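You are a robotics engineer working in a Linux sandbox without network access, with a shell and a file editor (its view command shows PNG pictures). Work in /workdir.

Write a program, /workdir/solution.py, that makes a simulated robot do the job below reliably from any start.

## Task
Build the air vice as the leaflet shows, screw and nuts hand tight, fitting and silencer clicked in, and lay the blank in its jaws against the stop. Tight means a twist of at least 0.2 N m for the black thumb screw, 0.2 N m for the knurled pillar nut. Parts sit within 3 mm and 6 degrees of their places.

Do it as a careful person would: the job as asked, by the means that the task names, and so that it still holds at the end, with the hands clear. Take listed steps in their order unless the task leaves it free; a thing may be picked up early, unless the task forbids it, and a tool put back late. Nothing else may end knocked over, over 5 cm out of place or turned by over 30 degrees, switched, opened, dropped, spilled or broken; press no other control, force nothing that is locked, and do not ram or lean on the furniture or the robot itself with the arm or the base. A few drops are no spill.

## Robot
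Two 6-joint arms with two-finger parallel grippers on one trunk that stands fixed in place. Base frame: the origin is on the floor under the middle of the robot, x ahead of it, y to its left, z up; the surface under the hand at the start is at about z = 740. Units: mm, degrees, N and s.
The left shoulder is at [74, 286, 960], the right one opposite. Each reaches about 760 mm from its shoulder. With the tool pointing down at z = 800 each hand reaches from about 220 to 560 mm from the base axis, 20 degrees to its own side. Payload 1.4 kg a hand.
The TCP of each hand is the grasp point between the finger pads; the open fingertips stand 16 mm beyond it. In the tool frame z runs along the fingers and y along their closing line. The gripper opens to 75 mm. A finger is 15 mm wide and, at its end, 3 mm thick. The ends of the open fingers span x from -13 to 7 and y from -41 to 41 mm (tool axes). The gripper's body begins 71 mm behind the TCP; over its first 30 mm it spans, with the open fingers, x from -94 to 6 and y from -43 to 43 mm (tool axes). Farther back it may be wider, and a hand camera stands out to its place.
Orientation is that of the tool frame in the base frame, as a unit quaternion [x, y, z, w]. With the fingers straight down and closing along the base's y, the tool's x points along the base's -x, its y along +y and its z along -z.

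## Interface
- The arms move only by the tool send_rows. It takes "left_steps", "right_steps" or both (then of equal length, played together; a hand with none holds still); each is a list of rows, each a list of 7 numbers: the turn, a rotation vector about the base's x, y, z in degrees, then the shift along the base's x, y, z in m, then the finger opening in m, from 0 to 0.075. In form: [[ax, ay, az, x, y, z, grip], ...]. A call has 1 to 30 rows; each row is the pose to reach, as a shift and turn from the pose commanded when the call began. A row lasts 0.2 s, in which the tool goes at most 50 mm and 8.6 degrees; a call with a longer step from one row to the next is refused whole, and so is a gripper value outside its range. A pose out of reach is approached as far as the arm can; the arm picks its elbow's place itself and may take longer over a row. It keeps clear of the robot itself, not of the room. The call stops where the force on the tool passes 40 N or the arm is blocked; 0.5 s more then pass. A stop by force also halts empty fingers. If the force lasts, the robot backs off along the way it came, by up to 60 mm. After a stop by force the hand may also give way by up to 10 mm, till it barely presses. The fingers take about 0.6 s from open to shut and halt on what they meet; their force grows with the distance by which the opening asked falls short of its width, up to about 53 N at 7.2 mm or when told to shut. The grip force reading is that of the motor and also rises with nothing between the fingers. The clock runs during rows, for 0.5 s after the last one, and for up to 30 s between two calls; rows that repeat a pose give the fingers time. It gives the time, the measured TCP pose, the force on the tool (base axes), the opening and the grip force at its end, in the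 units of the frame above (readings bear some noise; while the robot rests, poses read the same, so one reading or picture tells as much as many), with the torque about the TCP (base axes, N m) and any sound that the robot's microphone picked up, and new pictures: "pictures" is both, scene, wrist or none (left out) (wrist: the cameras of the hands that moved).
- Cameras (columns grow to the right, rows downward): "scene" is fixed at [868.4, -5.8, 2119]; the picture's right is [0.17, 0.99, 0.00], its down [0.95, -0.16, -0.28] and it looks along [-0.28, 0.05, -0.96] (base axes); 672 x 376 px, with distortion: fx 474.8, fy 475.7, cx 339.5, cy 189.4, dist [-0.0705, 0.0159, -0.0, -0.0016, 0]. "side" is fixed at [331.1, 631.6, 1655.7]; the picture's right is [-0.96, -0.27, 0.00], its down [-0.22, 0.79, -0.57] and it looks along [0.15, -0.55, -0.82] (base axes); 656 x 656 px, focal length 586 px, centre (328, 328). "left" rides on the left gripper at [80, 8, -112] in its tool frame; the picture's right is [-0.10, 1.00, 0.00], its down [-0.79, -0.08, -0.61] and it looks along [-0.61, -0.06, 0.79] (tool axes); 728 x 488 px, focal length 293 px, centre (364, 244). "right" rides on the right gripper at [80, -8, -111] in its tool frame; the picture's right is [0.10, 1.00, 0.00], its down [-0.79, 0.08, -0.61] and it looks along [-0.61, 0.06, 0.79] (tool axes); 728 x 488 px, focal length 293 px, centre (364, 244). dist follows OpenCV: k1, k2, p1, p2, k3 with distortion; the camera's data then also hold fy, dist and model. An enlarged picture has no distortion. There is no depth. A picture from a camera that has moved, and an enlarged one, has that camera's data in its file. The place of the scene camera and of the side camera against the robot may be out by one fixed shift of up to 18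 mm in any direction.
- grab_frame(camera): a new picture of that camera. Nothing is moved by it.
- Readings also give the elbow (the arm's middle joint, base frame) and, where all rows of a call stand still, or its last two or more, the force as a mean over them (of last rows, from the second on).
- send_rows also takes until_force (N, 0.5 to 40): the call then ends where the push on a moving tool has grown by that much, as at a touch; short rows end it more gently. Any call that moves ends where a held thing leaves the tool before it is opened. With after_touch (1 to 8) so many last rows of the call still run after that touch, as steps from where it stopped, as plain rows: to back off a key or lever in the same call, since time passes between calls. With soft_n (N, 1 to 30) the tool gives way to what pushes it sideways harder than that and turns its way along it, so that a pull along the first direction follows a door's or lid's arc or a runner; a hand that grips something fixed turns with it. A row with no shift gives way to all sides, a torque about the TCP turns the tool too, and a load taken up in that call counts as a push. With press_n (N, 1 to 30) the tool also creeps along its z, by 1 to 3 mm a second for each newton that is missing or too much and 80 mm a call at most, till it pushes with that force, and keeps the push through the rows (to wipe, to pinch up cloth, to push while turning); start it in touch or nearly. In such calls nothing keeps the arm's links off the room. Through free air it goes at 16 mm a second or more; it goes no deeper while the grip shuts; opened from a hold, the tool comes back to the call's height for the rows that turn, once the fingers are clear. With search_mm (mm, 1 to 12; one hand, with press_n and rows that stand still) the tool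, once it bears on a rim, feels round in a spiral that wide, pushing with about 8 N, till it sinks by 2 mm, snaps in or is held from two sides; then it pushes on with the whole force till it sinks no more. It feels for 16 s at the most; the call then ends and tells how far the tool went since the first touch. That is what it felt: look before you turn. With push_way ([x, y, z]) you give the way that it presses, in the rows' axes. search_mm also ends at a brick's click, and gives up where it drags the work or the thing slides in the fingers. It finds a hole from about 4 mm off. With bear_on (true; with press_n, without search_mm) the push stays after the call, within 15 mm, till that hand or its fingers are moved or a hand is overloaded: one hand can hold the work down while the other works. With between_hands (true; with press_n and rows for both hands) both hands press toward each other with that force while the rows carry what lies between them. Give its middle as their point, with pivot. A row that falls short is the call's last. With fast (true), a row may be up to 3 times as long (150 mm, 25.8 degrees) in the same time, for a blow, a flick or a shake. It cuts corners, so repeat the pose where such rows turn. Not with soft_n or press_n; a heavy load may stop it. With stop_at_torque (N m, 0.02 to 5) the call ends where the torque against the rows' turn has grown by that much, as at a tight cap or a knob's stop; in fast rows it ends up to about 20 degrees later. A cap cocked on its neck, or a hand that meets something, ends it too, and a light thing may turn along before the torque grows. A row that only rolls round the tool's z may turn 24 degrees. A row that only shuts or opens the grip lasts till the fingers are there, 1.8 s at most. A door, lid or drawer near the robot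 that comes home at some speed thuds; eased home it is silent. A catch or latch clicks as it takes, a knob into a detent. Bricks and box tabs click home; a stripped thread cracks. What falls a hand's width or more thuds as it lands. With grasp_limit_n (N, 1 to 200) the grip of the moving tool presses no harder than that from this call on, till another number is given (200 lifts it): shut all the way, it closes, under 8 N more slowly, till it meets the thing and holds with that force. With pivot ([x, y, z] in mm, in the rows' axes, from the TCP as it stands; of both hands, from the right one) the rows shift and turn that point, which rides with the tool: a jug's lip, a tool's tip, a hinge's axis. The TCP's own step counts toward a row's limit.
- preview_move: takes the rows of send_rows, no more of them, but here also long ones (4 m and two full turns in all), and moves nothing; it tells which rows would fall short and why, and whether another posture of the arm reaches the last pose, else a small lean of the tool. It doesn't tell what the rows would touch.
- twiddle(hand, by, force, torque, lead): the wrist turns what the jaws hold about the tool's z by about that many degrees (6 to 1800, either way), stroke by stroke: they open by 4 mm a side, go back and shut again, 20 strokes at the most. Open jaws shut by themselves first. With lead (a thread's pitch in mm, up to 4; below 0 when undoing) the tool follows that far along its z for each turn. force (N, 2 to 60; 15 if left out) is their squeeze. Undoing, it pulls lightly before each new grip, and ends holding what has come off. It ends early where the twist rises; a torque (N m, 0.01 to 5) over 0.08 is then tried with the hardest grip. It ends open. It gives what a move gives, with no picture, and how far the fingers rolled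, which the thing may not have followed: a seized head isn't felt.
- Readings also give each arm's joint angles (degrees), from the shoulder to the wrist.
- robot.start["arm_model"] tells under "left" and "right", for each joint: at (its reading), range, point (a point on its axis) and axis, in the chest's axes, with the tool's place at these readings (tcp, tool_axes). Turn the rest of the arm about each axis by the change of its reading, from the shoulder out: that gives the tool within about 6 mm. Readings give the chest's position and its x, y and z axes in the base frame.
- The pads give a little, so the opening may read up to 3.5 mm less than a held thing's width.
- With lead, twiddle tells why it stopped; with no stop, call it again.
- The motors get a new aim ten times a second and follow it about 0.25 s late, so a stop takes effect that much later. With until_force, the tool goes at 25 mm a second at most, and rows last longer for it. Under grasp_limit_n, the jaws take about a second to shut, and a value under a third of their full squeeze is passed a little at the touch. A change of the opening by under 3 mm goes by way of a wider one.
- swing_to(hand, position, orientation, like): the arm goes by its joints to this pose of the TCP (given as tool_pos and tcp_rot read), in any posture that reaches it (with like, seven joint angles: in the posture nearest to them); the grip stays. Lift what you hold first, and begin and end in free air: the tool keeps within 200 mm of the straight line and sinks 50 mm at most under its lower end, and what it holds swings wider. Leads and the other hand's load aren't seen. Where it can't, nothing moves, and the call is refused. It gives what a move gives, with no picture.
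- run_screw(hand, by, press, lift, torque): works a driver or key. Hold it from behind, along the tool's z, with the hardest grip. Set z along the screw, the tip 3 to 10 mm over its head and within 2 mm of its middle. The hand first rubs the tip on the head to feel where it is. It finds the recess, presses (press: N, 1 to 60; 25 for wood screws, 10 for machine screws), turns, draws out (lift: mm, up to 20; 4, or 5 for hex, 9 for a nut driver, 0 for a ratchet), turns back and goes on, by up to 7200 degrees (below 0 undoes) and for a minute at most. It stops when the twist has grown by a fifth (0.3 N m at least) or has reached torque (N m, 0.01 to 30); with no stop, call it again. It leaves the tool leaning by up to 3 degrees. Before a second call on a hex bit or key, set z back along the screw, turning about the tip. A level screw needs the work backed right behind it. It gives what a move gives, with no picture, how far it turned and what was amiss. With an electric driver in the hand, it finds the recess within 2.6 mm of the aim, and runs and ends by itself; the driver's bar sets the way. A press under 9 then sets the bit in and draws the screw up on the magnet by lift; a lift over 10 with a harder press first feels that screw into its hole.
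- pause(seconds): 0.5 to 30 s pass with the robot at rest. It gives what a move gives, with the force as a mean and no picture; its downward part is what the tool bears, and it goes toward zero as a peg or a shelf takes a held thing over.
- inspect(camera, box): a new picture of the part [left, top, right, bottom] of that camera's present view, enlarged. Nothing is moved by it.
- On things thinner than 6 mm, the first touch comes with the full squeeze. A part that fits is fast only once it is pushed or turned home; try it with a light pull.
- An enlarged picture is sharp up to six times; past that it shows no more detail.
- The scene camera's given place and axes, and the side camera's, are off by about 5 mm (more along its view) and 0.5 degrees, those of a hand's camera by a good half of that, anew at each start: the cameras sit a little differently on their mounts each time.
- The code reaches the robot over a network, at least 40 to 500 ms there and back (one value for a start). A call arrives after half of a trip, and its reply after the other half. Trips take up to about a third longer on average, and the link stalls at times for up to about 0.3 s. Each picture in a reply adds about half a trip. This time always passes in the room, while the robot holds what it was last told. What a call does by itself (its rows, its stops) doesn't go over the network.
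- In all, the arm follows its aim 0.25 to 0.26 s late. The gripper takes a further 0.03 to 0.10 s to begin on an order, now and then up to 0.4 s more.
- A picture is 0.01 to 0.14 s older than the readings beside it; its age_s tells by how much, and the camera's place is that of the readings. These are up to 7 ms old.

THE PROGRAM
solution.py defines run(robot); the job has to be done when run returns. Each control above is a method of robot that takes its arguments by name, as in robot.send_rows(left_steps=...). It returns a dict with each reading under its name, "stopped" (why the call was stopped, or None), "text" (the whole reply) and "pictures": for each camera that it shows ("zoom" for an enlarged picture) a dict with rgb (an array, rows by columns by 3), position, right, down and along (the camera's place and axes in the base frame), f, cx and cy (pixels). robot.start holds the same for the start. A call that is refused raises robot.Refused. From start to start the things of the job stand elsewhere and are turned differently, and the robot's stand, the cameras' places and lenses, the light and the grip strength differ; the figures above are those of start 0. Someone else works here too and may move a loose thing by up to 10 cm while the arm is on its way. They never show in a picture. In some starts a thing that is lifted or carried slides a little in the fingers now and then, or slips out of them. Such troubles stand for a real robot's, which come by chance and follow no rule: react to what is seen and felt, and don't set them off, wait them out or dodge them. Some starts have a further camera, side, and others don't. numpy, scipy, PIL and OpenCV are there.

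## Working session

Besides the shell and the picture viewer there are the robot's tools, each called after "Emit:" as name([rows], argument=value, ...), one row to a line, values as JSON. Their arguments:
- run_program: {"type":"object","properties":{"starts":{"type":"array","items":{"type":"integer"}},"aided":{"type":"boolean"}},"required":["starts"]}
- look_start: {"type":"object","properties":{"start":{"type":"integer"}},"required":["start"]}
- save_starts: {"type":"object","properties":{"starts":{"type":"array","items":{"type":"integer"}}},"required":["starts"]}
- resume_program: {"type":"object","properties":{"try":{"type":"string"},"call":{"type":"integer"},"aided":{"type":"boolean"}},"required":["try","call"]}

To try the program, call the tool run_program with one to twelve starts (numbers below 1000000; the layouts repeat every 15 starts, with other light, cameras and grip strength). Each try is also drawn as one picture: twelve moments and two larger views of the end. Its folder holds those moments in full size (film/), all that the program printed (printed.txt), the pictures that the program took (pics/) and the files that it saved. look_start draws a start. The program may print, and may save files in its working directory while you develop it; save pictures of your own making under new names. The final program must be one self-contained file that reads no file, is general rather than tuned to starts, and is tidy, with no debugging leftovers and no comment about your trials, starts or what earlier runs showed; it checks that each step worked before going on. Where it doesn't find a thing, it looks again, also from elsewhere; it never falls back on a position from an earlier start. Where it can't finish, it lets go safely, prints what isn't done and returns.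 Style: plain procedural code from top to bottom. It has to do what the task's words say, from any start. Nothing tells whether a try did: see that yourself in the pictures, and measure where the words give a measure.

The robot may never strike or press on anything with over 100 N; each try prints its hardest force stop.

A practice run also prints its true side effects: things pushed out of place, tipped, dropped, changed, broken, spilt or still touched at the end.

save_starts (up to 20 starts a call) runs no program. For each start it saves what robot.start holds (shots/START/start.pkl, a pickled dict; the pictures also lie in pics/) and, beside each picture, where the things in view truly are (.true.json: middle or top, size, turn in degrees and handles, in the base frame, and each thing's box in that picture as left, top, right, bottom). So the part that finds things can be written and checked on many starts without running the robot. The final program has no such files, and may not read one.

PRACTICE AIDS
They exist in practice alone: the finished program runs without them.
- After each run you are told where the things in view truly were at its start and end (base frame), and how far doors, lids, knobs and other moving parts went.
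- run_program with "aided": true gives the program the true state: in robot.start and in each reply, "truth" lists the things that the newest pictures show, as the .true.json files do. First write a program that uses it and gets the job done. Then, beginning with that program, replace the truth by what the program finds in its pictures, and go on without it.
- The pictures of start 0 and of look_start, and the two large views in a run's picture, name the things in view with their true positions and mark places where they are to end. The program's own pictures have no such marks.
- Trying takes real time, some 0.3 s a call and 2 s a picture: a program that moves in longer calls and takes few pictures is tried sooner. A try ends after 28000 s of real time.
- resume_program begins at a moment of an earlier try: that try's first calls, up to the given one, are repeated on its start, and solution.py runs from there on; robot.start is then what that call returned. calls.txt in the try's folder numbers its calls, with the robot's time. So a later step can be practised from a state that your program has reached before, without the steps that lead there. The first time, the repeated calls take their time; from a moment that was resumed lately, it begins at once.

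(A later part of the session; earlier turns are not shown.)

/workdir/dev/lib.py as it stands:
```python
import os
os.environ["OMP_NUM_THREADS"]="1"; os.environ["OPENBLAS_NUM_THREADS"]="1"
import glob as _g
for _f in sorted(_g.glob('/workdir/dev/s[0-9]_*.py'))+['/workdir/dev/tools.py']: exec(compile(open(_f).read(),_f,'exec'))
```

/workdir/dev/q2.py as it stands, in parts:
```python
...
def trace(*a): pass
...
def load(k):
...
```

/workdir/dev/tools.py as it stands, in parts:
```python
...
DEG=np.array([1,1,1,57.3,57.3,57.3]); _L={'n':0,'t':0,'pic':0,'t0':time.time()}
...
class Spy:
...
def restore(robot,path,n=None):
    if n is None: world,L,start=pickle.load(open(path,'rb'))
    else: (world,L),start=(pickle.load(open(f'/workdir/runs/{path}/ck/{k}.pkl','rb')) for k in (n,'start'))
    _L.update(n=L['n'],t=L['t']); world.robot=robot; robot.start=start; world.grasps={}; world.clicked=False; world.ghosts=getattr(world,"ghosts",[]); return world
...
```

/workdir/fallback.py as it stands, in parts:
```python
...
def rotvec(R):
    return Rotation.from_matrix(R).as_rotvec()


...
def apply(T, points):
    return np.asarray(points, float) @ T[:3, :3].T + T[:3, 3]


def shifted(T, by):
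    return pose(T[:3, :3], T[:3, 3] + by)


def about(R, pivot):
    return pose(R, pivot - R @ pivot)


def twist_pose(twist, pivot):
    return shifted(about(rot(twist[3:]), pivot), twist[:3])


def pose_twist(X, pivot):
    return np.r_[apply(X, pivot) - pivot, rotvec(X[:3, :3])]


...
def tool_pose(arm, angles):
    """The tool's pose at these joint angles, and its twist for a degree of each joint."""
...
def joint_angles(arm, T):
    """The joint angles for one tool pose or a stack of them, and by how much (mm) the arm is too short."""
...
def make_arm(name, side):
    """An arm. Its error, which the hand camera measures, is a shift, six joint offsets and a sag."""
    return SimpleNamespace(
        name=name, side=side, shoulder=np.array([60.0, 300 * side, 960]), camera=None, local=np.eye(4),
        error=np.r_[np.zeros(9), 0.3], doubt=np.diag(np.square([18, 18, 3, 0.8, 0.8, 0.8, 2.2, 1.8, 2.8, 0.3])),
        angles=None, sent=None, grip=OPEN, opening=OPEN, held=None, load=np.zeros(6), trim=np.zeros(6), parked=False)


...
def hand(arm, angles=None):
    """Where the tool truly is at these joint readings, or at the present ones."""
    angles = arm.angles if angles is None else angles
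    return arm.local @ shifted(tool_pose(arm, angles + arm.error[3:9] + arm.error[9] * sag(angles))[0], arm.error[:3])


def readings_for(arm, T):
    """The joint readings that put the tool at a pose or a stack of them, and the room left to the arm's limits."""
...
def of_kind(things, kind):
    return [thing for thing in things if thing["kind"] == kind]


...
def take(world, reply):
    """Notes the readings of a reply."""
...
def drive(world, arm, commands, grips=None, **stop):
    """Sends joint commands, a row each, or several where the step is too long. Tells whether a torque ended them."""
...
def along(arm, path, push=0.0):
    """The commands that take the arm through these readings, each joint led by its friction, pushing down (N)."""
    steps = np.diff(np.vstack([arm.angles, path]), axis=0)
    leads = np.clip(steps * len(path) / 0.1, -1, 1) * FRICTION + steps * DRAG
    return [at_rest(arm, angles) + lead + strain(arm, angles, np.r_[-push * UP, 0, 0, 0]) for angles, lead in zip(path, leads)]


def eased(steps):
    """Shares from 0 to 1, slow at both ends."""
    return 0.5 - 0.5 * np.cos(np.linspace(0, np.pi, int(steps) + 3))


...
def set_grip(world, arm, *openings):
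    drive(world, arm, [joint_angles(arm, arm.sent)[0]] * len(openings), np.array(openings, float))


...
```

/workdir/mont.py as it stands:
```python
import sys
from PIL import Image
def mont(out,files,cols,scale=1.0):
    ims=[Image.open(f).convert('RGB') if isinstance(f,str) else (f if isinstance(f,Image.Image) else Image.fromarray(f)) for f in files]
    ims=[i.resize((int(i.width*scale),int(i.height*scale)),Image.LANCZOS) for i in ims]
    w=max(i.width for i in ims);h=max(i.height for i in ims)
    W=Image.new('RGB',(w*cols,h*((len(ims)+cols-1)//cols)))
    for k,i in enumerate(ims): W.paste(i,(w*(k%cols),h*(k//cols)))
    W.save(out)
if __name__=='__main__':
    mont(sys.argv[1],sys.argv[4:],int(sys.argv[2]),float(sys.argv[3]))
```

View /workdir/v/m.png

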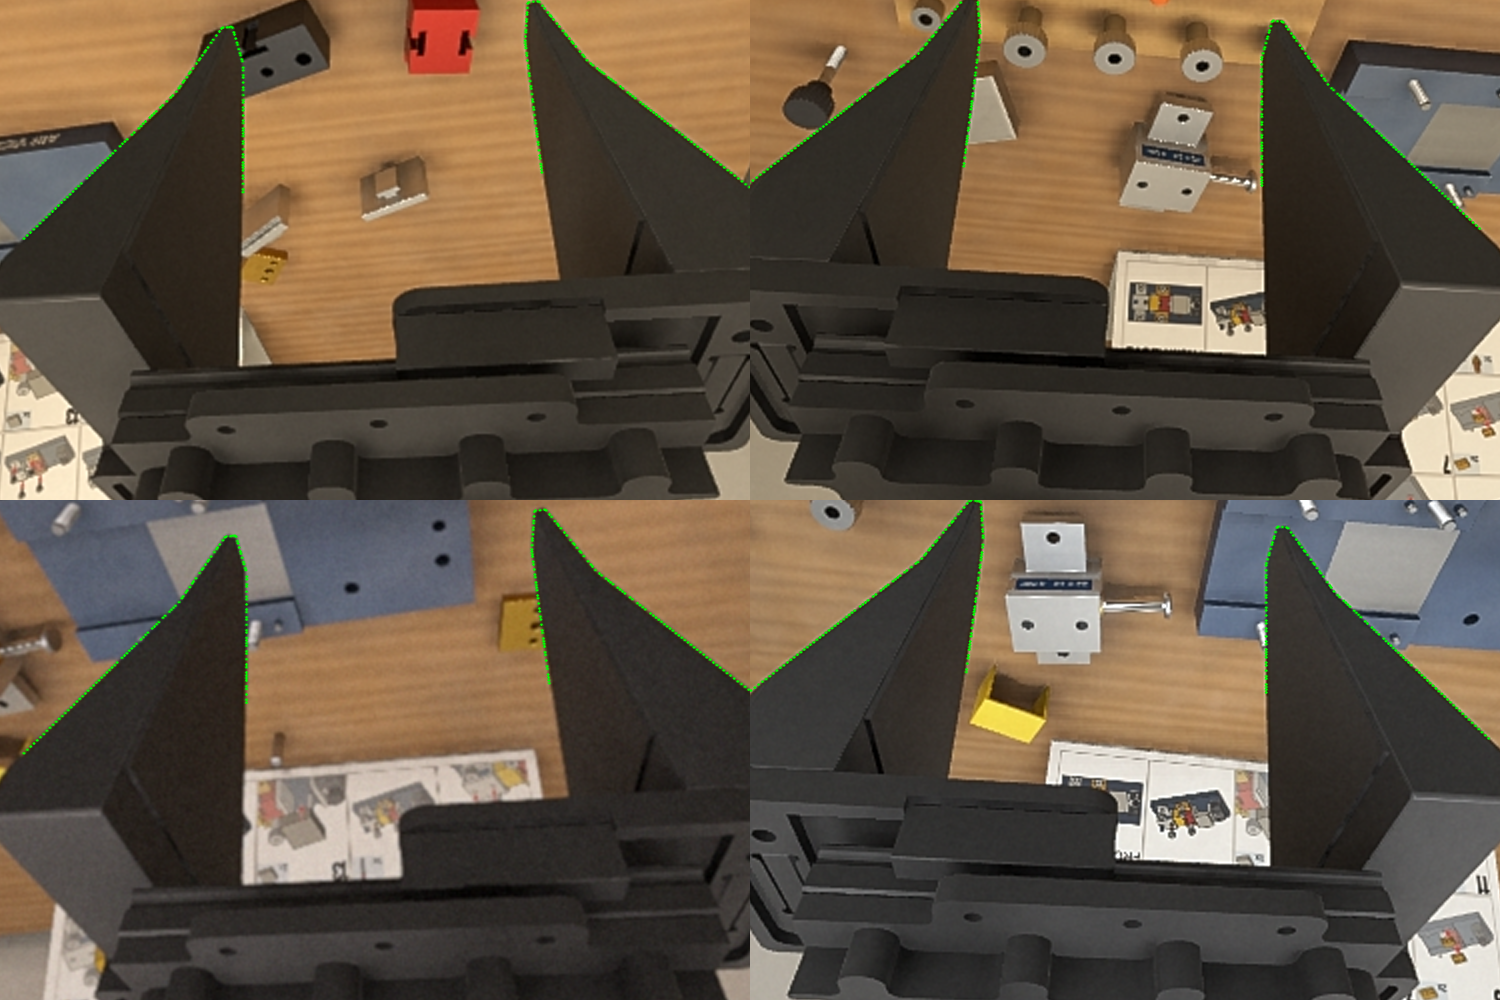

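```bash
cd /workdir/dev; cat > m2.py <<'E'
from lib import *
import re
from scipy.optimize import least_squares
def data(run,name):
    cks=sorted(int(os.path.basename(f)[:-4]) for f in glob.glob(f'../runs/{run}/ck/[0-9]*.pkl')); out=[]; err=None
    for l in open(f'../runs/{run}/log.txt'):
        m=re.match(r'\[(\d+) .*?\] bearings %s (\S+) \d+ \[(.*?)\] \[(.*?)\]'%name,l)
        if not m: continue
        n=int(m[1]); c=max(k for k in cks if k<=n); w=pickle.load(open(f'../runs/{run}/ck/{c}.pkl','rb'))[0]; a=w.arms[name=='right']; a.local=np.eye(4)
        if float(m[2])>.6 and (not out or out[-1][3]!=c):
            T=hand(a); out.append((a.angles,twist_pose(np.array(m[3].split(),float)/DEG,T[:3,3])@T,n,c))
    return out
def regress(D,name,extra):
    a=make_arm(name,1 if name=='left' else -1)
    def res(x):
        r=[]
        for q,T,n,c in D:
            H=shifted(tool_pose(a,q+x[3:9]+x[9]*sag(q)+extra(x[10:],q))[0],x[:3]); r.append(pose_twist(T@inv(H),H[:3,3])*DEG)
        return np.array(r)
    x=least_squares(lambda x:np.r_[(res(x)/[.5,.5,.5,.12,.12,.12]).ravel(),x[10:]/1,x[2]/3],np.zeros(22)).x
    return x,res(x)
if __name__=='__main__':
  for run in sys.argv[1:]:
    for name in ('left','right'):
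        D=data(run,name)
        for lab,ex in (('plain',lambda e,q:0),('gain',lambda e,q:e[:6]*(q-[0,50,80,30,0,0])/57),('harm',lambda e,q:e[:6]*np.sin(np.radians(q))+e[6:]*np.cos(np.radians(q)))):
            x,r=regress(D,name,ex); print(run[-2:],name,len(D),lab,'rms',r.std(0).round(2),'x',x[:10].round(1),x[10:16].round(1) if lab=='gain' else '')
E
python3 m2.py 032_start22 032_start29 032_start17 2>&1 | sed -E 's/  */ /g'
```

```text
22 left 48 plain rms [1.89 1.17 1.19 0.18 0.2 0.12] x [-42.2 2.9 -10.5 -0.1 -0.3 -4.9 -1.8 -0.5 3.1 0.6] 
22 left 48 gain rms [1.86 0.66 0.99 0.15 0.2 0.15] x [-43. 3.6 -10.4 -0.4 0.5 -4.8 -1.3 -0.5 3. 0.2] [-0.9 0. -0.4 -0.6 -0.6 -0.1]
22 left 48 harm rms [1.46 0.57 0.89 0.15 0.24 0.16] x [-44.6 4.1 -4.1 -0.3 -2.5 -1.6 -2.2 -0.5 3. 0.2] 
22 right 18 plain rms [0.59 0.89 0.5 0.14 0.15 0.1 ] x [-32.9 5. 1.2 -0.4 -0.2 -0.9 -3.1 0.6 -1.1 0.3] 
22 right 18 gain rms [0.59 0.58 0.39 0.14 0.13 0.08] x [-33.8 4.4 1.1 -0.1 0.3 -1. -2.8 0.6 -1.1 0. ] [-0.6 0.6 0.2 -0. -0.4 -0.1]
22 right 18 harm rms [0.54 0.57 0.35 0.13 0.13 0.08] x [-33.8 4.5 2.2 -0.9 0.9 -1.1 -2.7 0.3 -1.1 0.2] 
29 left 60 plain rms [0.49 0.81 0.48 0.15 0.18 0.14] x [-12.5 1.1 0.2 -0.1 -0.8 -0.3 -0. -0.4 0.8 0.4] 
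29 left 60 gain rms [0.43 0.6 0.41 0.15 0.18 0.13] x [-13.7 0.9 0.7 -0. -0.6 -0.9 0.1 -0.4 0.9 0.5] [-0. 0.1 0.3 0.2 -0.5 0. ]
29 left 60 harm rms [0.42 0.59 0.4 0.14 0.17 0.12] x [-13.7 1. 0.6 -0.4 -1.6 -0.6 -0. -0.7 0.8 0.5] 
29 right 14 plain rms [0.45 0.77 0.6 0.11 0.14 0.22] x [-8.7 0.8 0.4 -0.1 0.1 -0.2 0.8 -0.7 -2.3 0.2] 
29 right 14 gain rms [0.63 0.68 0.4 0.07 0.06 0.1 ] x [-10.4 1.1 0.9 -0.2 0.1 -1. 0.8 -0.7 -2.4 0.4] [-0.1 0.2 0.5 0.2 -0.7 -0.2]
29 right 14 harm rms [0.61 0.65 0.41 0.07 0.07 0.1 ] x [-10.5 1. 1.1 -0.1 0.3 -1. 0.7 -0.2 -2.2 0.5] 
17 left 13 plain rms [0.57 0.57 0.57 0.11 0.1 0.15] x [ 1.2 6.5 -1.8 -0.4 -0.6 -0.6 2.3 -1.5 1.8 0.6] 
17 left 13 gain rms [0.47 0.49 0.51 0.11 0.09 0.15] x [ 0. 7.2 -1.1 -0.5 -0.4 -1.3 2.3 -1.5 1.9 0.7] [-0.2 0. 0.4 0.3 -0.5 -0. ]
17 left 13 harm rms [0.48 0.48 0.49 0.09 0.09 0.14] x [-0.1 7.6 -1. -0.2 -0.2 -1.8 1.9 -2.3 1.7 0.8] 
17 right 49 plain rms [0.53 0.66 0.51 0.19 0.22 0.11] x [-7.7 8.9 1.3 0.3 -1.1 0.5 -0.9 1.4 1.5 0.5] 
17 right 49 gain rms [0.46 0.55 0.47 0.2 0.21 0.11] x [-8.4 8.6 0.2 0.4 -1. 0.2 -0.5 1.3 1.4 0.4] [-0.2 0.1 0. -0.2 -0.4 -0. ]
17 right 49 harm rms [0.45 0.54 0.48 0.2 0.2 0.11] x [-8.3 8.8 -0.3 -0. -1.2 0.3 -1.4 1. 1.4 0.4] 
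```

```bash
cd /workdir/dev; cat > m3.py <<'E'
from m2 import *
D=data('032_start22','left'); a=make_arm('left',1); a.error=np.array([-36,3,0,-.2,-.3,-.5,-4.3,-.6,2.9,.3])
seen=set()
for q,T,n,c in D:
    if tuple((q/8).round()) in seen: continue
    seen.add(tuple((q/8).round())); H=hand(a,q); print(n,q.round().astype(int),(pose_twist(T@inv(H),H[:3,3])*DEG).round(1))
for s in (22,29):
    st=pickle.load(open(f'../runs/032_start{s}/ck/start.pkl','rb')); print(st['left_joint angles'],st['left_tool_pos'],st['chest position']); print([j['point'] for j in st['arm_model']['left']['joints']] if 'joints' in st['arm_model']['left'] else st['arm_model']['left'])
    print({k:v for k,v in st['pictures']['left'].items() if k!='rgb'})
E
python3 m3.py | sed -E 's/  */ /g'
```

```text
31 [-14 62 41 73 9 69] [-0.6 -0.9 4. -0.2 -1. -0.2]
33 [-21 26 101 24 2 -2] [ 3.5 -1.2 5.7 -0.4 -0.9 -0.1]
35 [-29 56 53 72 -8 -68] [ 2.4 -3. 3.7 -0.5 -1. -0.1]
37 [-30 30 93 33 -19 -35] [ 2.8 -3.5 5.2 -0.6 -0.8 -0.1]
39 [-8 50 57 67 34 69] [ 2.6 -0.8 4.1 0. -1.2 0. ]
48 [-9 57 60 49 4 8] [ 2.3 -2.4 5.3 -0.3 -1.1 -0.1]
56 [-8 57 57 52 5 8] [ 2.6 -1.3 5.2 -0.3 -1.1 0.1]
65 [ -5 56 63 66 0 -88] [ 3.3 -1.5 4.4 -0.5 -1.5 -0.3]
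75 [ -5 55 60 70 -1 -88] [ 3.8 -1.8 4.2 -0.6 -1.5 -0.2]
84 [-10 50 71 45 -3 -12] [ 3.3 -2.2 4.9 -0.4 -0.9 -0.1]
121 [-9 64 36 75 1 -2] [-3.2 -1.5 3.2 -0.2 -1. -0.1]
139 [-11 68 29 85 10 79] [-6. 0.3 1.9 0.1 -1. -0.1]
143 [-4 32 94 32 20 26] [ 6.8 -1.8 8.4 -0.1 -1.5 -0.1]
147 [-15 32 92 32 -19 -35] [ 3. -3.8 5.6 -0.5 -1. -0.2]
168 [-4 32 93 32 20 28] [ 3.8 -1.6 5.6 -0. -1. -0.1]
172 [-15 32 91 32 -18 -33] [ 3.1 -2.9 5.8 -0.5 -1. -0.1]
181 [-17 57 58 70 -6 100] [ 3. -1.2 3.6 -0.5 -1.2 0.2]
187 [-16 60 44 83 -3 100] [ 1.3 -1.3 3.9 -0.2 -1.2 0.1]
190 [-9 66 31 78 1 -3] [-5.4 -0.2 2.2 -0.2 -1. 0. ]
223 [ 0 44 70 58 33 62] [ 3.7 -0.3 5. 0.2 -1.1 -0. ]
325 [ -9 67 27 81 -1 -18] [-8.1 -0.1 -1. -0.5 -1.1 0. ]
329 [-1 43 71 57 32 58] [ 3.4 -1.1 5.1 0.2 -1. -0.2]
338 [-24 50 77 32 -12 -32] [ 3. -2.8 5.4 -0.4 -0.9 -0.3]
427 [-24 50 76 32 -11 -24] [ 2.8 -2.6 5.2 -0.4 -0.9 -0.2]
442 [-24 49 72 37 -11 -24] [ 2.6 -3.5 5. -0.5 -0.8 -0.3]
461 [-24 54 69 25 -14 -21] [ 2.7 -2.5 5.9 -0.6 -0.7 -0.4]
488 [-26 49 73 46 -7 -27] [ 3.1 -2.7 4.7 -0.4 -0.8 -0.1]
532 [-21 55 61 34 0 -4] [ 2.3 -2.1 5.9 -0.5 -0.8 -0.3]
539 [-21 54 58 37 0 -4] [ 2.7 -1. 6.2 -0.4 -0.9 -0.1]
542 [-21 51 69 25 -2 -6] [ 1.6 -2. 7.3 -0.5 -1.2 -0.3]
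602 [-26 59 51 45 -27 -42] [ 2.4 -1.4 5.5 -0.7 -0.9 -0. ]
685 [-25 58 47 69 0 -1] [ 2.3 -1.4 3.9 -0.3 -0.9 -0.1]
703 [-27 58 49 79 12 87] [ 3.9 0.3 3.9 -0.4 -0.9 0.2]
728 [-32 40 86 24 2 -1] [ 2.6 -2.5 5.6 -0.3 -0.8 -0.1]
[-27.7, 6.6, 0.0, 102.9, 71.3, 90.6, -27.1] [279.2, 439.8, 957.8] [-0.0, -0.0, 960.0]
{'at': [-27.69, 6.57, 0.0, 102.86, 71.33, 90.61, -27.09], 'range': [[-148.0, 173.0], [-88.0, 118.0], [0.0, 0.0], [2.0, 175.0], [-88.0, 88.0], [2.0, 178.0], [-118.0, 118.0]], 'point': [[60.0, 300.0, -40.9], [77.7, 309.3, 0.0], [77.7, 309.3, 0.0], [104.5, 323.3, 262.3], [326.7, 439.9, 237.4], [360.8, 457.9, 162.9], [325.3, 439.6, 128.1]], 'axis': [[0.0, 0.0, -1.0], [-0.4647, 0.8855, 0.0], [0.0, 0.0, 0.0], [-0.4647, 0.8855, 0.0], [-0.4647, 0.8855, 0.0], [0.8854, 0.4646, -0.0131], [0.0166, -0.0034, 0.9999]], 'slides': [False, False, False, False, False, False, False], 'tcp': [279.1, 439.6, -2.2], 'tool_axes': [[-0.9998, -0.0104, 0.0166], [-0.0103, 0.9999, 0.0036], [-0.0166, 0.0034, -0.9999]]}
{'position': array([ 200.3, 446.2, 1069.6]), 'right': array([0.09, 1. , 0. ]), 'down': array([ 0.8 , -0.07, 0.6 ]), 'along': array([ 0.6 , -0.05, -0.8 ]), 'f': 293.1, 'cx': 364.0, 'cy': 244.0, 'age_s': 0.102}
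[29.9, 13.4, 0.0, 94.0, 72.6, 89.5, 29.3] [303.7, 133.3, 960.5] [-0.1, -0.0, 960.0]
{'at': [29.9, 13.43, 0.0, 93.99, 72.61, 89.45, 29.3], 'range': [[-148.0, 173.0], [-88.0, 118.0], [0.0, 0.0], [2.0, 175.0], [-88.0, 88.0], [2.0, 178.0], [-118.0, 118.0]], 'point': [[60.0, 300.0, -40.9], [77.3, 290.0, 0.0], [77.3, 290.0, 0.0], [130.5, 259.4, 256.8], [348.7, 133.9, 240.7], [382.9, 114.3, 166.6], [348.5, 133.7, 131.4]], 'axis': [[0.0, 0.0, -1.0], [0.4985, 0.8669, 0.0], [0.0, 0.0, 0.0], [0.4985, 0.8669, 0.0], [0.4985, 0.8669, 0.0], [0.8669, -0.4985, -0.0006], [0.0053, 0.008, 1.0]], 'slides': [False, False, False, False, False, False, False], 'tcp': [303.8, 133.1, 0.6], 'tool_axes': [[-0.9999, 0.0106, 0.0052], [0.0105, 0.9999, -0.008], [-0.0053, -0.008, -1.0]]}
{'position': array([ 224.3, 143.6, 1070.6]), 'right': array([ 0.11, 0.99, -0.01]), 'down': array([ 0.79, -0.08, 0.61]), 'along': array([ 0.61, -0.07, -0.79]), 'f': 293.1, 'cx': 364.0, 'cy': 244.0, 'age_s': 0.125}
```

```bash
cd /workdir/dev; sed -n '119,123p' ../runs/032_start22/calls.txt | cut -c1-300; cat > m4.py <<'E'
from m2 import *
for run in ('032_start22','032_start29','032_start17','032_start24','031_start0','031_start8','031_start11','031_start14'):
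  for name in ('left','right'):
    D=data(run,name); good=[d for d in D if d[0][2]>48]
    if len(good)<3: continue
    x,_=regress(good,name,lambda e,q:0); a=make_arm(name,1 if name=='left' else -1); a.error=x[:10]
    print(run,name,x[:10].round(1),[(int(q[1]),int(q[2]),(T-hand(a,q))[:3,3].round().tolist()) for q,T,n,c in D if q[2]<=46][:5])
E
python3 m4.py | sed -E 's/  */ /g'; ls ../runs/032_start22/pics | sed -n '60,66p'
```

```text
119 256.4 s send_rows
120 256.6 s inspect
121 257.1 s grab_frame
122 260.8 s send_rows
123 266.2 s send_rows
032_start22 left [-37.4 3.2 2. -0.3 -0.4 -1.3 -4.8 -0.5 2.9 0.4] [(61, 40, [-3.0, 1.0, -1.0]), (63, 36, [-6.0, -0.0, -1.0]), (68, 29, [-9.0, 2.0, -2.0]), (60, 44, [-2.0, 1.0, -0.0]), (65, 30, [-8.0, 1.0, -2.0])]
032_start22 right [-32. 5.6 1.4 -0.4 -0.7 -0.5 -3.5 0.6 -1.1 0.4] [(60, 32, [-1.0, -2.0, -1.0]), (59, 39, [-1.0, -1.0, 1.0])]
032_start29 left [-12.6 1. 0.3 -0.1 -0.8 -0.3 -0. -0.4 0.8 0.4] [(66, 42, [-1.0, -2.0, 0.0]), (59, 43, [-0.0, -0.0, 1.0])]
032_start29 right [-9.1 0.4 1.6 -0.2 0.5 -0.2 0.8 -0.8 -2.3 0. ] [(59, 38, [-1.0, 1.0, 0.0]), (62, 32, [-0.0, -1.0, 1.0]), (55, 44, [0.0, 1.0, 1.0])]
032_start17 left [ 1.2 6.5 -1.8 -0.4 -0.6 -0.6 2.3 -1.5 1.8 0.6] []
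032_start17 right [-7.7 8.9 1.3 0.3 -1.1 0.5 -0.9 1.4 1.5 0.5] []
032_start24 left [-2.8 -8.9 1.8 0.4 -0. -0.2 -2. 0.7 -3.1 0.1] [(65, 35, [-1.0, -1.0, 0.0]), (63, 38, [-1.0, -0.0, -2.0]), (61, 38, [-0.0, -1.0, -0.0])]
032_start24 right [ 4.2 -17. 2.6 0.1 0.4 -0.8 -1. -0.1 4.3 0.1] []
031_start0 left [-20. 25. -0.5 -1.1 -0.9 -1.7 -3.1 -0.6 -1.7 0.6] [(63, 36, [-1.0, 2.0, 0.0])]
031_start0 right [ 1.2 24.7 -2.9 -0.4 -0.1 -0.3 3.3 2.1 -1.8 0.2] []
031_start8 left [-0.9 -4.7 -1.5 0.8 0.2 -0. 2.6 1.1 1.5 -0.1] []
031_start8 right [-13.2 -10.8 4.7 0.3 1.4 -1. -1.1 -0.1 0.5 0. ] [(60, 37, [1.0, 1.0, 0.0]), (67, 22, [1.0, 0.0, 1.0])]
031_start11 left [20.5 4. -1.8 0.1 -0.4 -0.2 3. 0.4 -1.4 0.4] []
031_start11 right [ 8.5 -0.2 0.3 -1.1 -0.4 -0.3 0.8 -1.5 3.3 0.3] []
031_start14 right [19.2 7.6 -1.9 0. -0.5 0.6 0.8 -0.6 -2.2 0.1] [(60, 39, [-0.0, -1.0, -1.0])]
061_zoom.png
062_left.json
062_left.png
070_zoom.json
070_zoom.png
071_zoom.json
071_zoom.png
```

```bash
cd /workdir/dev; cat > c2.py <<'E'
from lib import *
run,a,b,h=sys.argv[1],int(sys.argv[2]),int(sys.argv[3]),int(sys.argv[4])
for n in range(a,b+1):
    f=f'../runs/{run}/ck/{n}.pkl'
    if os.path.exists(f):
        arm=pickle.load(open(f,'rb'))[0].arms[h]; q,short=joint_angles(arm,arm.sent)
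        print(n,'q',arm.angles.round().astype(int),'cmd',q.round().astype(int),'short %.0f'%short,'at',hand(arm)[:3,3].round(),'open',arm.opening,'F',arm.force.round())
E
python3 c2.py 032_start22 188 204 0 | sed -E 's/  */ /g'; python3 c2.py 032_start22 228 236 0 | sed -E 's/  */ /g'; cd ../runs/032_start22/pics; python3 /workdir/mont.py /workdir/v/m.png 3 0.6 199*png 200*png 201*png
```

```text
188 q [-9 66 31 78 1 -3] cmd [-9 66 32 77 1 -3] short -5 at [523. 219. 856.] open 43.7 F [2. 0. 1.]
191 q [-9 65 41 69 1 -3] cmd [-9 66 40 69 1 -2] short -11 at [520. 220. 817.] open 43.7 F [-10. 1. -2.]
192 q [ -8 65 41 83 -9 -111] cmd [ -8 65 41 82 -9 -111] short -12 at [520. 220. 817.] open 26.0 F [-6. 2. 0.]
194 q [-10 65 42 82 11 104] cmd [-10 65 42 83 9 107] short -13 at [519. 224. 817.] open 25.7 F [ 2. -1. 1.]
195 q [ -8 66 40 83 -9 -111] cmd [ -8 65 41 82 -9 -111] short -12 at [520. 219. 815.] open 25.7 F [-5. -0. -0.]
196 q [ -8 65 41 83 -9 -111] cmd [ -8 65 41 83 -9 -111] short -12 at [519. 220. 815.] open 25.7 F [-3. 1. 0.]
197 q [ -8 66 41 83 -9 -111] cmd [ -8 66 41 83 -9 -111] short -12 at [520. 220. 815.] open 43.7 F [-4. 0. -1.]
198 q [ -8 71 23 88 -8 -110] cmd [ -8 67 28 85 -9 -111] short -2 at [550. 214. 839.] open 43.7 F [11. -2. -1.]
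203 q [ 15 2 103 75 0 -1] cmd [ 15 3 103 76 -1 -1] short -146 at [271. 374. 984.] open 43.7 F [-6. -1. -3.]
228 q [ -8 66 40 84 -9 -111] cmd [ -8 66 39 84 -9 -111] short -10 at [522. 219. 821.] open 25.7 F [-2. 1. 0.]
229 q [ -8 66 39 84 -9 -111] cmd [ -8 66 39 84 -9 -111] short -10 at [523. 220. 821.] open 25.7 F [-6. 1. -0.]
230 q [ -8 66 39 84 -9 -110] cmd [ -8 66 38 84 -9 -111] short -10 at [523. 221. 821.] open 43.7 F [-5. -0. -1.]
231 q [ -8 68 26 86 -9 -110] cmd [ -8 67 28 85 -9 -111] short -2 at [561. 214. 871.] open 43.7 F [ 6. -1. 2.]
236 q [ 15 2 102 75 0 -1] cmd [ 15 3 102 76 -1 -1] short -145 at [271. 373. 985.] open 43.7 F [-6. -0. -2.]Traceback (most recent call last):
  File "/workdir/mont.py", line 11, in <module>
    mont(sys.argv[1],sys.argv[4:],int(sys.argv[2]),float(sys.argv[3]))
    ~~~~^^^^^^^^^^^^^^^^^^^^^^^^^^^^^^^^^^^^^^^^^^^^^^^^^^^^^^^^^^^^^^
  File "/workdir/mont.py", line 4, in mont
    ims=[Image.open(f).convert('RGB') if isinstance(f,str) else (f if isinstance(f,Image.Image) else Image.fromarray(f)) for f in files]
         ~~~~~~~~~~^^^
    fp = builtins.open(filename, "rb")
FileNotFoundError: [Errno 2] No such file or directory: '201*png'
```

View /workdir/v/m.png

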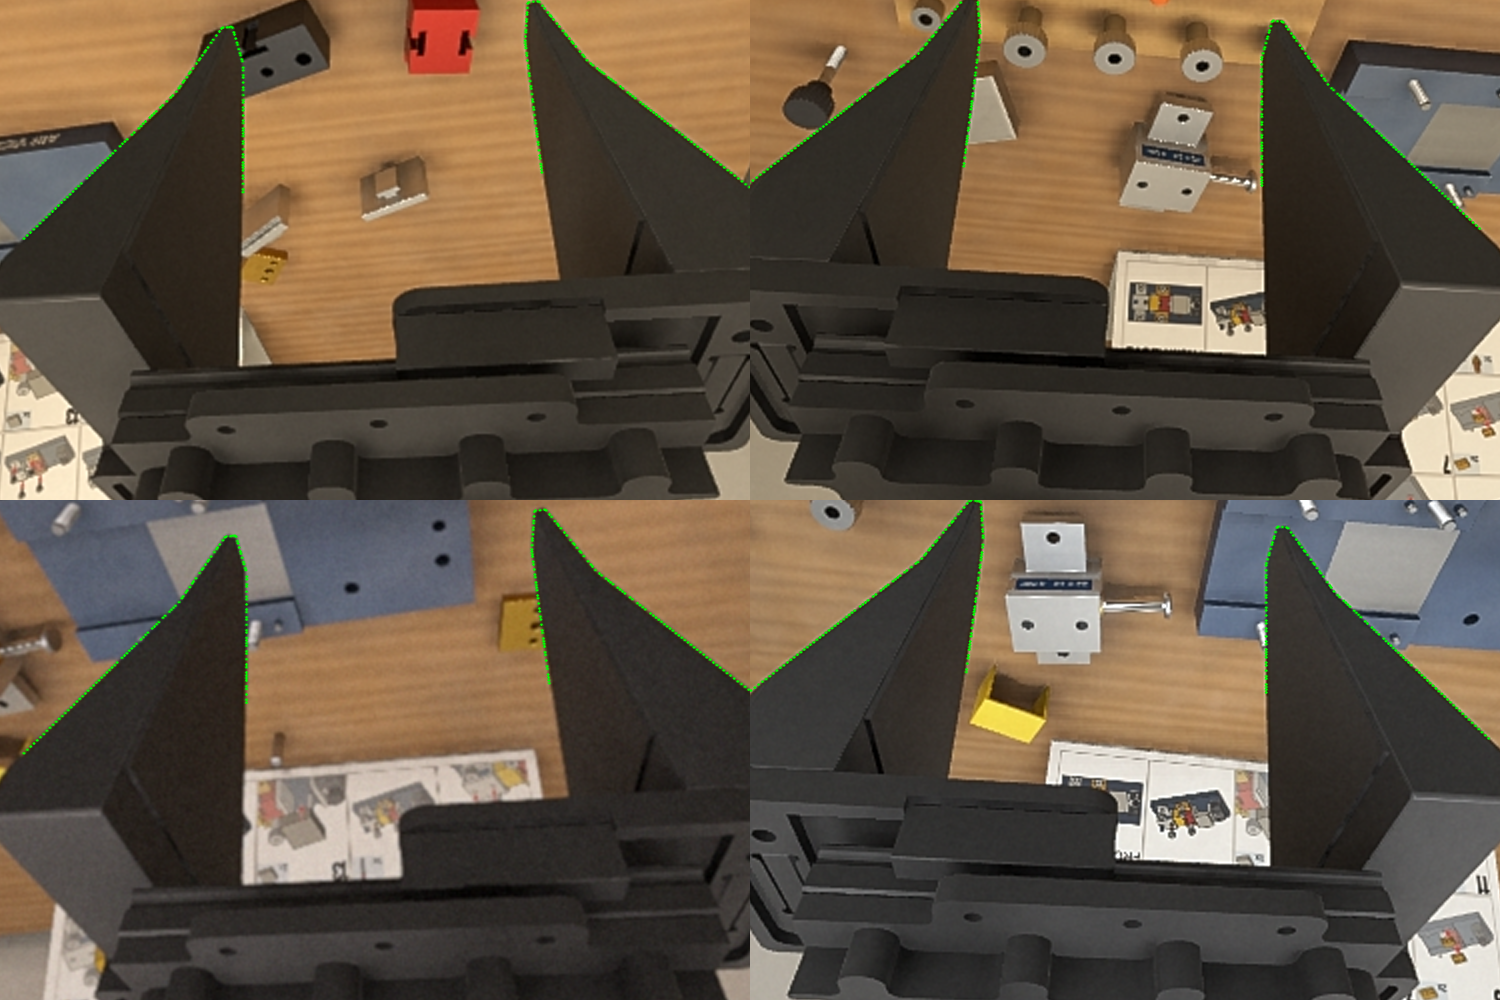

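```bash
cd /workdir; W=110 dev/G 032_start22 329 362 alight vice bearings; W=110 dev/G 032_start22 420 445 alight vice bearings;  cd runs/032_start22/o; python3 /workdir/mont.py /workdir/v/m.png 2 0.8 0338_39* 0350_41* 
```

```text
329 HOME? screw 0.74 145 [0.93 0.73 -0.95 -0.02 1.16 -0.21]
329 DONE screw
329 plan slider left pick 0.13 direct 0.27 0.27 via 1000.00 tilt 29.92 J3 116.78
331 closely slider 0.87 476 [5.5 11.36 1.4 0.57 -0.41 -0.09]
333 gripped 39.70 [0.61 -1.42 -0.1 -0.55 0.21 -3.69]
334 site True 0.26 [521. 100. 762.] gap 9
338 held slider 0.86 370 [-1.73 0.28 3.94 -0.83 -0.07 -3.68]
339 peck 0 [0.7 -2.5 6.6] early 0
340 bear 1 0.00 [-1.6 -1.5 4.2] [-0.3 -0.4 1.]
340 height 7.47 of 6.10
341 peck 1 [0.5 -2.8 6.7] early 0
342 bear 1 0.00 [-2.1 -1.2 4.5] [1.9 -0.7 2.5]
342 height 8.43 of 6.10
343 peck 2 [2.2 -2.6 6.4] early 0
344 bear 1 0.00 [-2.1 -1.6 4.7] [-2.4 1.1 2.7]
344 height 8.23 of 6.10
345 peck 3 [0.2 -0.2 6.4] early 0
346 bear 1 0.00 [-1.4 -2.1 4.8] [2.8 -1.1 1.9]
346 height 8.00 of 6.10
350 held slider 0.84 366 [0.02 -0.02 -0.04 0.03 0.03 0.02]
351 peck 4 [0. -1.8 6.3] early 0
352 bear 1 0.00 [-0.8 -0.5 4.3] [-1.9 0.4 1.8]
352 height 7.51 of 6.10
353 peck 5 [0.7 0.5 6.6] early 0
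354 bear 1 0.00 [2.7 -1.6 4.1] [-0.9 1.4 1.]
354 height 7.01 of 6.10
355 peck 6 [-0.2 -0.9 6.4] early 0
356 bear 1 0.00 [-0.7 -1.3 4.5] [5.7 -2.8 1.9]
356 height 7.58 of 6.10
357 peck 7 [1.1 -1. 6.] early 0
358 bear 1 0.00 [-0.3 -0.5 4.8] [2.3 -0.7 2.9]
358 height 8.17 of 6.10
362 held slider 0.85 360 [-0.03 0. -0.01 0. -0.06 -0.04]
421 gripped 39.70 [-0.36 0.59 -1.47 -0.1 0.26 0.07]
422 site True 0.26 [521. 100. 762.] gap 9
427 held slider 0.81 366 [0.72 -0.06 0.6 -0.27 -0.73 -0.23]
428 peck 0 [-0.1 -2.2 5.8] early 0
429 bear 1 0.00 [-2. 1. 5.] [-1.4 0.5 1.6]
429 height 7.31 of 6.10
430 peck 1 [-0.2 -0.7 6.] early 0
431 bear 1 0.00 [-0.5 -0.2 4.4] [-3.5 1.8 1.9]
431 height 7.38 of 6.10
432 peck 2 [-0.2 -0.6 5.9] early 0
433 bear 1 0.00 [-0.7 0.8 4.8] [-1.3 0.8 2.3]
433 height 7.43 of 6.10
434 peck 3 [0.1 -0.5 2.6] early 0
435 bear 1 0.00 [-0.1 -0.5 1.6] [2.5 -2. 0.3]
435 height 1.42 of 6.10
436 bear 3 1.50 [-0.4 0.2 1.5] [1.9 -1.6 1.2]
436 height 1.68 of 6.10
437 bear 5 3.00 [-0.7 1.1 0.8] [-4.4 2. 2.8]
437 height 1.70 of 6.10
442 HOME? slider 0.90 396 [-0.97 0.32 0.04 0.01 0.14 -0.15]
442 DONE slider
442 plan keeper left rough pick 13.03 direct 2000.00 2.67 via 7.66 tilt 39.08 J3 42.55
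442 plan keeper left pick 1.24 direct 2000.00 2.67 via 7.98 tilt 49.33 J3 54.43
444 closely keeper 0.75 296 [-1.25 2.37 -4.35 0.34 -0.19 -0.26]
```

View /workdir/v/m.png

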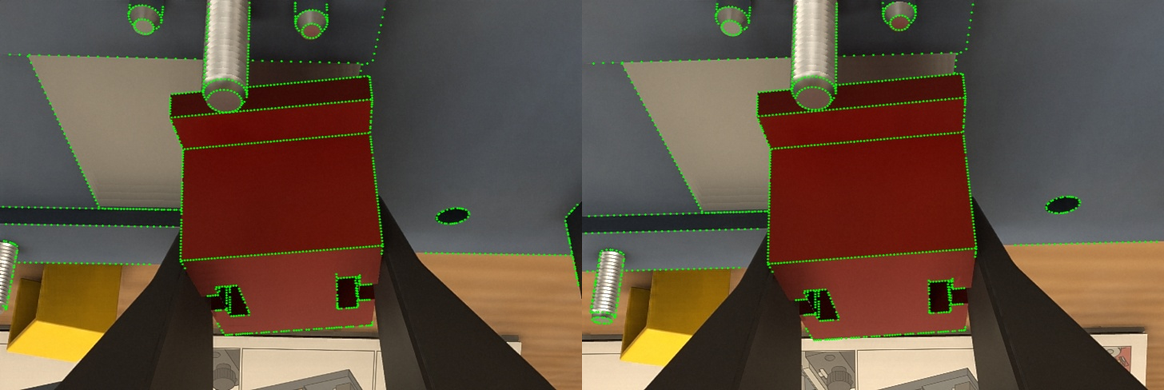

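```bash
cd /workdir; for s in 29 22 17; do echo == $s; W=200 dev/G 032_start$s $([ $s = 22 ] && echo 400 || echo 0) 999 | grep -E -B1 "tight\?|^[0-9]+ stroke|TROUBLE.*(tight|left the)" | grep -E "stroke|tight|turned|STOPPED" | sed -E 's/STOPPED stopped in (row [0-9]+).*: the (\w+).*/\1 \2/' | cut -c1-75; done
```

```text
== 29
146 stroke left 220 tilt 5.00 44 7.37
161 row 4 torque
161 tight? True 0 -0.27 25.70 [-1.1 0.2 -3.9] -0.07 [2.4 0. 0.9]
302 stroke left 120 tilt 35.00 43 7.50
323 turned False 24 0.42 24.80 [-0.5 0.1 -0.9] 0.07 [-10.6 0.4 -0.4]
325 tight? False 24 -0.00 24.60 [-0.5 1.1 -1.9] 0.10 [-14.4 0.4 0.]
327 row 9 torque
327 tight? True 8 -0.42 24.40 [-0.2 -0.3 -1.9] -0.29 [-2. 1.7 0.]
348 stroke left 110 tilt 45.00 38.00 7.22
370 turned False 22 0.35 25.00 [-1.2 0.4 -0.3] 0.08 [-10.5 0. -0.2]
372 tight? False 22 -0.04 24.40 [-0.3 -3.2 -3.8] 0.08 [-13.3 1. -0.5]
374 tight? False 22 -0.42 25.00 [-0.4 -0.9 -2.3] 0.08 [-13.3 1.5 0.7]
376 tight? False 22 -0.80 24.40 [-0.9 -0.1 -2.4] 0.15 [-8.6 0.8 1.]
378 row 5 torque
378 tight? True 2 -1.18 25.00 [0. 1.2 -1.3] -0.20 [-7.8 5.5 0.2]
403 stroke left 220 tilt 0.00 43 7.50
419 row 27 torque
419 tight? True 43 -0.14 24.60 [0.6 0.1 -3.3] -0.02 [-1.3 0.8 -0.3]
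443 stroke left 220 tilt 10.00 34.00 7.37
459 turned False 44 0.49 24.70 [-0.8 0.4 -5.6] 0.06 [9. -5.9 -0.6]
462 tight? False 44 -0.27 24.80 [-1.4 0.6 -6.2] 0.16 [-2.5 0.3 0.1]
465 row 11 torque
465 tight? True 18 -1.03 23.90 [7.3 -3.4 -6.5] -0.34 [-0.3 0.3 0.5]
467 TROUBLE the nut does not come tight
482 stroke left 220 tilt 10.00 34.00 0.00
490 row 11 torque
490 tight? True 18 -0.76 23.10 [9.3 -2.7 -5.2] -0.38 [0.9 -0.5 0.5]
492 TROUBLE the nut does not come tight
507 stroke left 220 tilt 10.00 34.00 0.00
514 row 3 torque
514 tight? True 0 -0.76 24.80 [-0.4 0.1 -6.6] 0.03 [-0.7 0.2 0.4]
== 22
539 stroke left 80 tilt 40.00 43 7.50
570 turned False 16 0.00 25.10 [1.1 -1.7 0.9] 0.12 [-9.1 1.1 -0.9]
572 tight? False 16 -0.28 24.20 [4.8 -6.9 0.3] 0.40 [-10.9 0.8 -0.5]
574 TROUBLE the nut does not come tight
590 stroke left 80 tilt 40.00 43 0.00
597 row 4 torque
597 tight? True 1 -0.28 24.80 [-1.8 -0.8 2.6] -0.61 [-9.9 7.3 -2.4]
622 stroke right 90 tilt 55.00 38.00 7.07
648 turned False 18 0.19 24.80 [-0.1 -1.8 3.] 0.12 [-5.9 -7.6 0.7]
650 tight? False 18 -0.12 24.50 [-0.4 -1.5 1.2] 0.12 [-5.4 -6.1 2.2]
652 tight? False 18 -0.43 24.50 [-2.1 -1. 2.] 0.08 [-7.4 -8.6 1.4]
654 row 12 torque
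654 tight? True 12 -0.74 24.50 [2.1 -2.2 4.3] -0.35 [3.5 4.1 2.2]
679 stroke left 220 tilt 10.00 43 7.37
698 row 24 torque
698 tight? True 40 -0.27 24.50 [-0.9 -2.5 1.7] -0.19 [3. -1.9 0.5]
722 stroke left 135 tilt 35.00 34.00 6.96
730 turned False 27 6.49 24.80 [-8.8 1.2 1.4] 0.05 [-12.3 3.7 -0.6]
732 TROUBLE the nut does not come tight
== 17
114 stroke left 220 tilt 0.00 44 3.78
125 turned False 44 0.72 26.10 [0.3 0.1 0.2] 0.09 [3.7 -6.3 -1.2]
128 tight? False 44 -0.04 25.60 [1. 0.6 -0.7] 0.09 [5.4 -6. -0.9]
131 tight? False 44 -0.81 25.70 [0.5 0.1 -1.] 0.10 [4.9 -6.2 -0.9]
134 tight? False 44 -1.57 25.70 [0.5 0.1 -1.9] 0.12 [3.9 -5.1 -1.4]
137 tight? False 44 -2.33 25.70 [0.3 0.2 -1.9] 0.07 [5.2 -5.7 -0.9]
140 tight? False 44 -3.10 25.60 [0.5 0.4 -1.5] 0.14 [4. -7.8 -0.4]
143 row 25 torque
143 tight? True 41 -3.86 25.70 [-1.5 -1.3 -2.1] -0.24 [-1.9 3.5 0.4]
259 stroke right 220 tilt 0.00 43 7.50
272 turned False 44 0.62 24.80 [0.2 -0.3 -0.7] 0.09 [7.9 2.2 -1.6]
275 tight? False 44 -0.14 24.40 [-0.3 0.5 -1.4] 0.38 [7.4 0.7 -2.9]
278 row 11 held
293 stroke right 220 tilt 0.00 43 0.00
300 row 4 torque
300 tight? True 0 -0.76 24.80 [-0.5 1.5 -2.] 0.02 [2.2 1.9 0.]
321 stroke right 220 tilt 0.00 38.00 7.26
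337 row 25 torque
337 tight? True 41 -0.37 25.00 [1.1 -3. -2.] -0.15 [-0.9 0.3 0.3]
358 stroke right 220 tilt 0.00 43 7.21
373 row 4 torque
373 tight? True 1 -0.43 24.40 [0.6 0.2 1.2] -0.13 [0.5 0.3 0.7]
394 stroke right 220 tilt 0.00 34.00 7.50
409 row 4 torque
409 tight? True 1 -0.14 25.00 [-0.2 1.1 2.2] -0.10 [-0.7 1.2 0.6]
```

```bash
cd /workdir; W=100 dev/G 032_start29 150 162; cat > solution.py <<'E'
import sys
sys.path.insert(0,'/workdir/dev')
from lib import *
def run(robot):
    world=restore(Spy(robot),'032_start29',159); thing=of_kind(world.things,'screw')[0]; arm=world.arms[0]
    T0=hand(arm); head=apply(thing['T'],(0,0,60)); head[:2]=apply(T0,PAD*.6)[:2]
    def P(a): return about(rz(-a),head)@T0
    def ang(): return -np.degrees(rotvec(hand(arm)[:3,:3]@T0[:3,:3].T)[2])
    def path(a,b,st=16): return list(readings_for(arm,np.array([P(a+(b-a)*s) for s in eased(abs(b-a)/st)[1:]]))[0])
    def say(n,c): trace(n,'cmd',c,'ang %.1f'%ang(),'M',arm.moment[2],'open',arm.opening,(hand(arm)-P(ang()))[:3,3].round(1))
    for g in (23.5,23.5,24.5):
        p=path(0,-150); drive(world,arm,along(arm,p+p[-1:]),44); say('back',-150)
        p=path(-150,0); drive(world,arm,along(arm,p[:1]+p+p[-1:]),g); say('forth %g'%g,0)
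        take(world,world.robot.pause(seconds=1)); say('pause',0)
    p=path(0,-100); drive(world,arm,along(arm,p+p[-1:]),44); set_grip(world,arm,0,0); say('grip',-100); last=-100
    for a in (1,2,3,4,5,6,8,10,14,18,16,14,13,12,11,10,8,6,2,-2,-8,-16,-30,-20,-10,-5,0,5,10):
        drive(world,arm,along(arm,path(last,a-100,3))); last=a-100; say('step',last)
    set_grip(world,arm,44,44)
E
```

```text
150 alight [1.6 -0.4 0.5] [-0.1 -0.2 0.3 -0.4 -0.2 -0.1] J3 49 False
151 turned False 44 6.60 26.30 [-1.3 0.8 3.6] 0.06 [11.1 -1.5 0.2]
152 turned False 44 5.84 26.00 [-1.4 0.4 4.] 0.07 [4.5 -2.3 -0.6]
153 turned False 44 5.08 26.00 [-1.6 0.3 2.9] 0.04 [11.4 -3.2 -0.1]
154 turned False 44 4.31 26.10 [-1.5 0.2 1.5] 0.10 [11.7 -2.8 1.]
155 turned False 44 3.55 26.30 [-1.5 0.5 1.4] 0.09 [11.4 -3.3 0.1]
156 turned False 44 2.78 26.30 [-1.7 0.5 -0.9] 0.09 [10.5 -1.9 -1.4]
157 turned False 44 2.02 26.00 [-1.5 -0. -1.8] 0.08 [8.7 -2.3 -1.2]
158 turned False 44 1.26 26.00 [-1.5 0.1 -2.6] 0.08 [12.6 -1.4 -1.2]
159 turned False 44 0.49 26.10 [-1.3 0.9 -3.8] 0.08 [10.6 -2.1 -0.6]
161 STOPPED stopped in row 4 (left hand): the torque grew by the amount asked; the commanded pose is
161 tight? True 0 -0.27 25.70 [-1.1 0.2 -3.9] -0.07 [2.4 0. 0.9]
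```

Emit:
resume_program(try="032_start29", call=159)

```text
start 29: the program ran to its end; ended at 448 s after 41 calls; force stops 0; side effects: none; picture: runs/033_start29/film.png
truly, at the start (base frame, mm): short dowel pin middle [438.0, 38.0, 755.0], turned 126.0 degrees; short dowel pin middle [620.0, -306.0, 755.0], turned -58.0 degrees; fixed jaw middle [399.0, 379.0, 756.0], turned -48.0 degrees; sliding jaw middle [497.0, 587.0, 756.0], turned 126.0 degrees; keeper strip middle [699.0, 322.0, 745.0], turned -141.0 degrees; stepped soft jaw middle [523.0, 314.0, 760.0], turned -89.0 degrees; keeper strip middle [632.0, 444.0, 745.0], turned -128.0 degrees; stepped soft jaw middle [526.0, 465.0, 760.0], turned 43.0 degrees; air cylinder middle [617.0, -88.0, 761.0], turned -100.0 degrees; rod guard middle [400.0, 179.0, 758.0], turned 114.0 degrees; orange tipped stop pin middle [400.0, -130.0, 777.0], turned -88.0 degrees; trial blank middle [681.0, -206.0, 750.0], turned 83.0 degrees; black thumb screw middle [411.0, -333.0, 773.0], turned -57.0 degrees; knurled pillar nut middle [471.0, -43.0, 774.0], turned 7.0 degrees; knurled pillar nut middle [455.0, -92.0, 774.0], turned -88.0 degrees; knurled pillar nut middle [456.0, -146.0, 774.0], turned -88.0 degrees
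truly, at the end (base frame, mm): short dowel pin middle [560.0, 266.0, 763.0], turned 157.0 degrees; short dowel pin middle [508.0, 266.0, 763.0], turned -69.0 degrees; fixed jaw middle [534.0, 261.0, 778.0], turned -89.0 degrees; sliding jaw middle [497.0, 587.0, 756.0], turned 126.0 degrees; keeper strip middle [699.0, 322.0, 745.0], turned -141.0 degrees; stepped soft jaw middle [523.0, 314.0, 760.0], turned -89.0 degrees; keeper strip middle [632.0, 444.0, 745.0], turned -128.0 degrees; stepped soft jaw middle [526.0, 465.0, 760.0], turned 43.0 degrees; air cylinder middle [617.0, -88.0, 761.0], turned -100.0 degrees; rod guard middle [400.0, 179.0, 758.0], turned 114.0 degrees; orange tipped stop pin middle [400.0, -130.0, 777.0], turned -88.0 degrees; trial blank middle [681.0, -206.0, 750.0], turned 83.0 degrees; black thumb screw middle [534.0, 266.0, 785.0], turned -8.0 degrees; knurled pillar nut middle [471.0, -43.0, 774.0], turned 7.0 degrees; knurled pillar nut middle [455.0, -92.0, 774.0], turned -88.0 degrees; knurled pillar nut middle [457.0, -146.0, 774.0], turned -88.0 degrees
```

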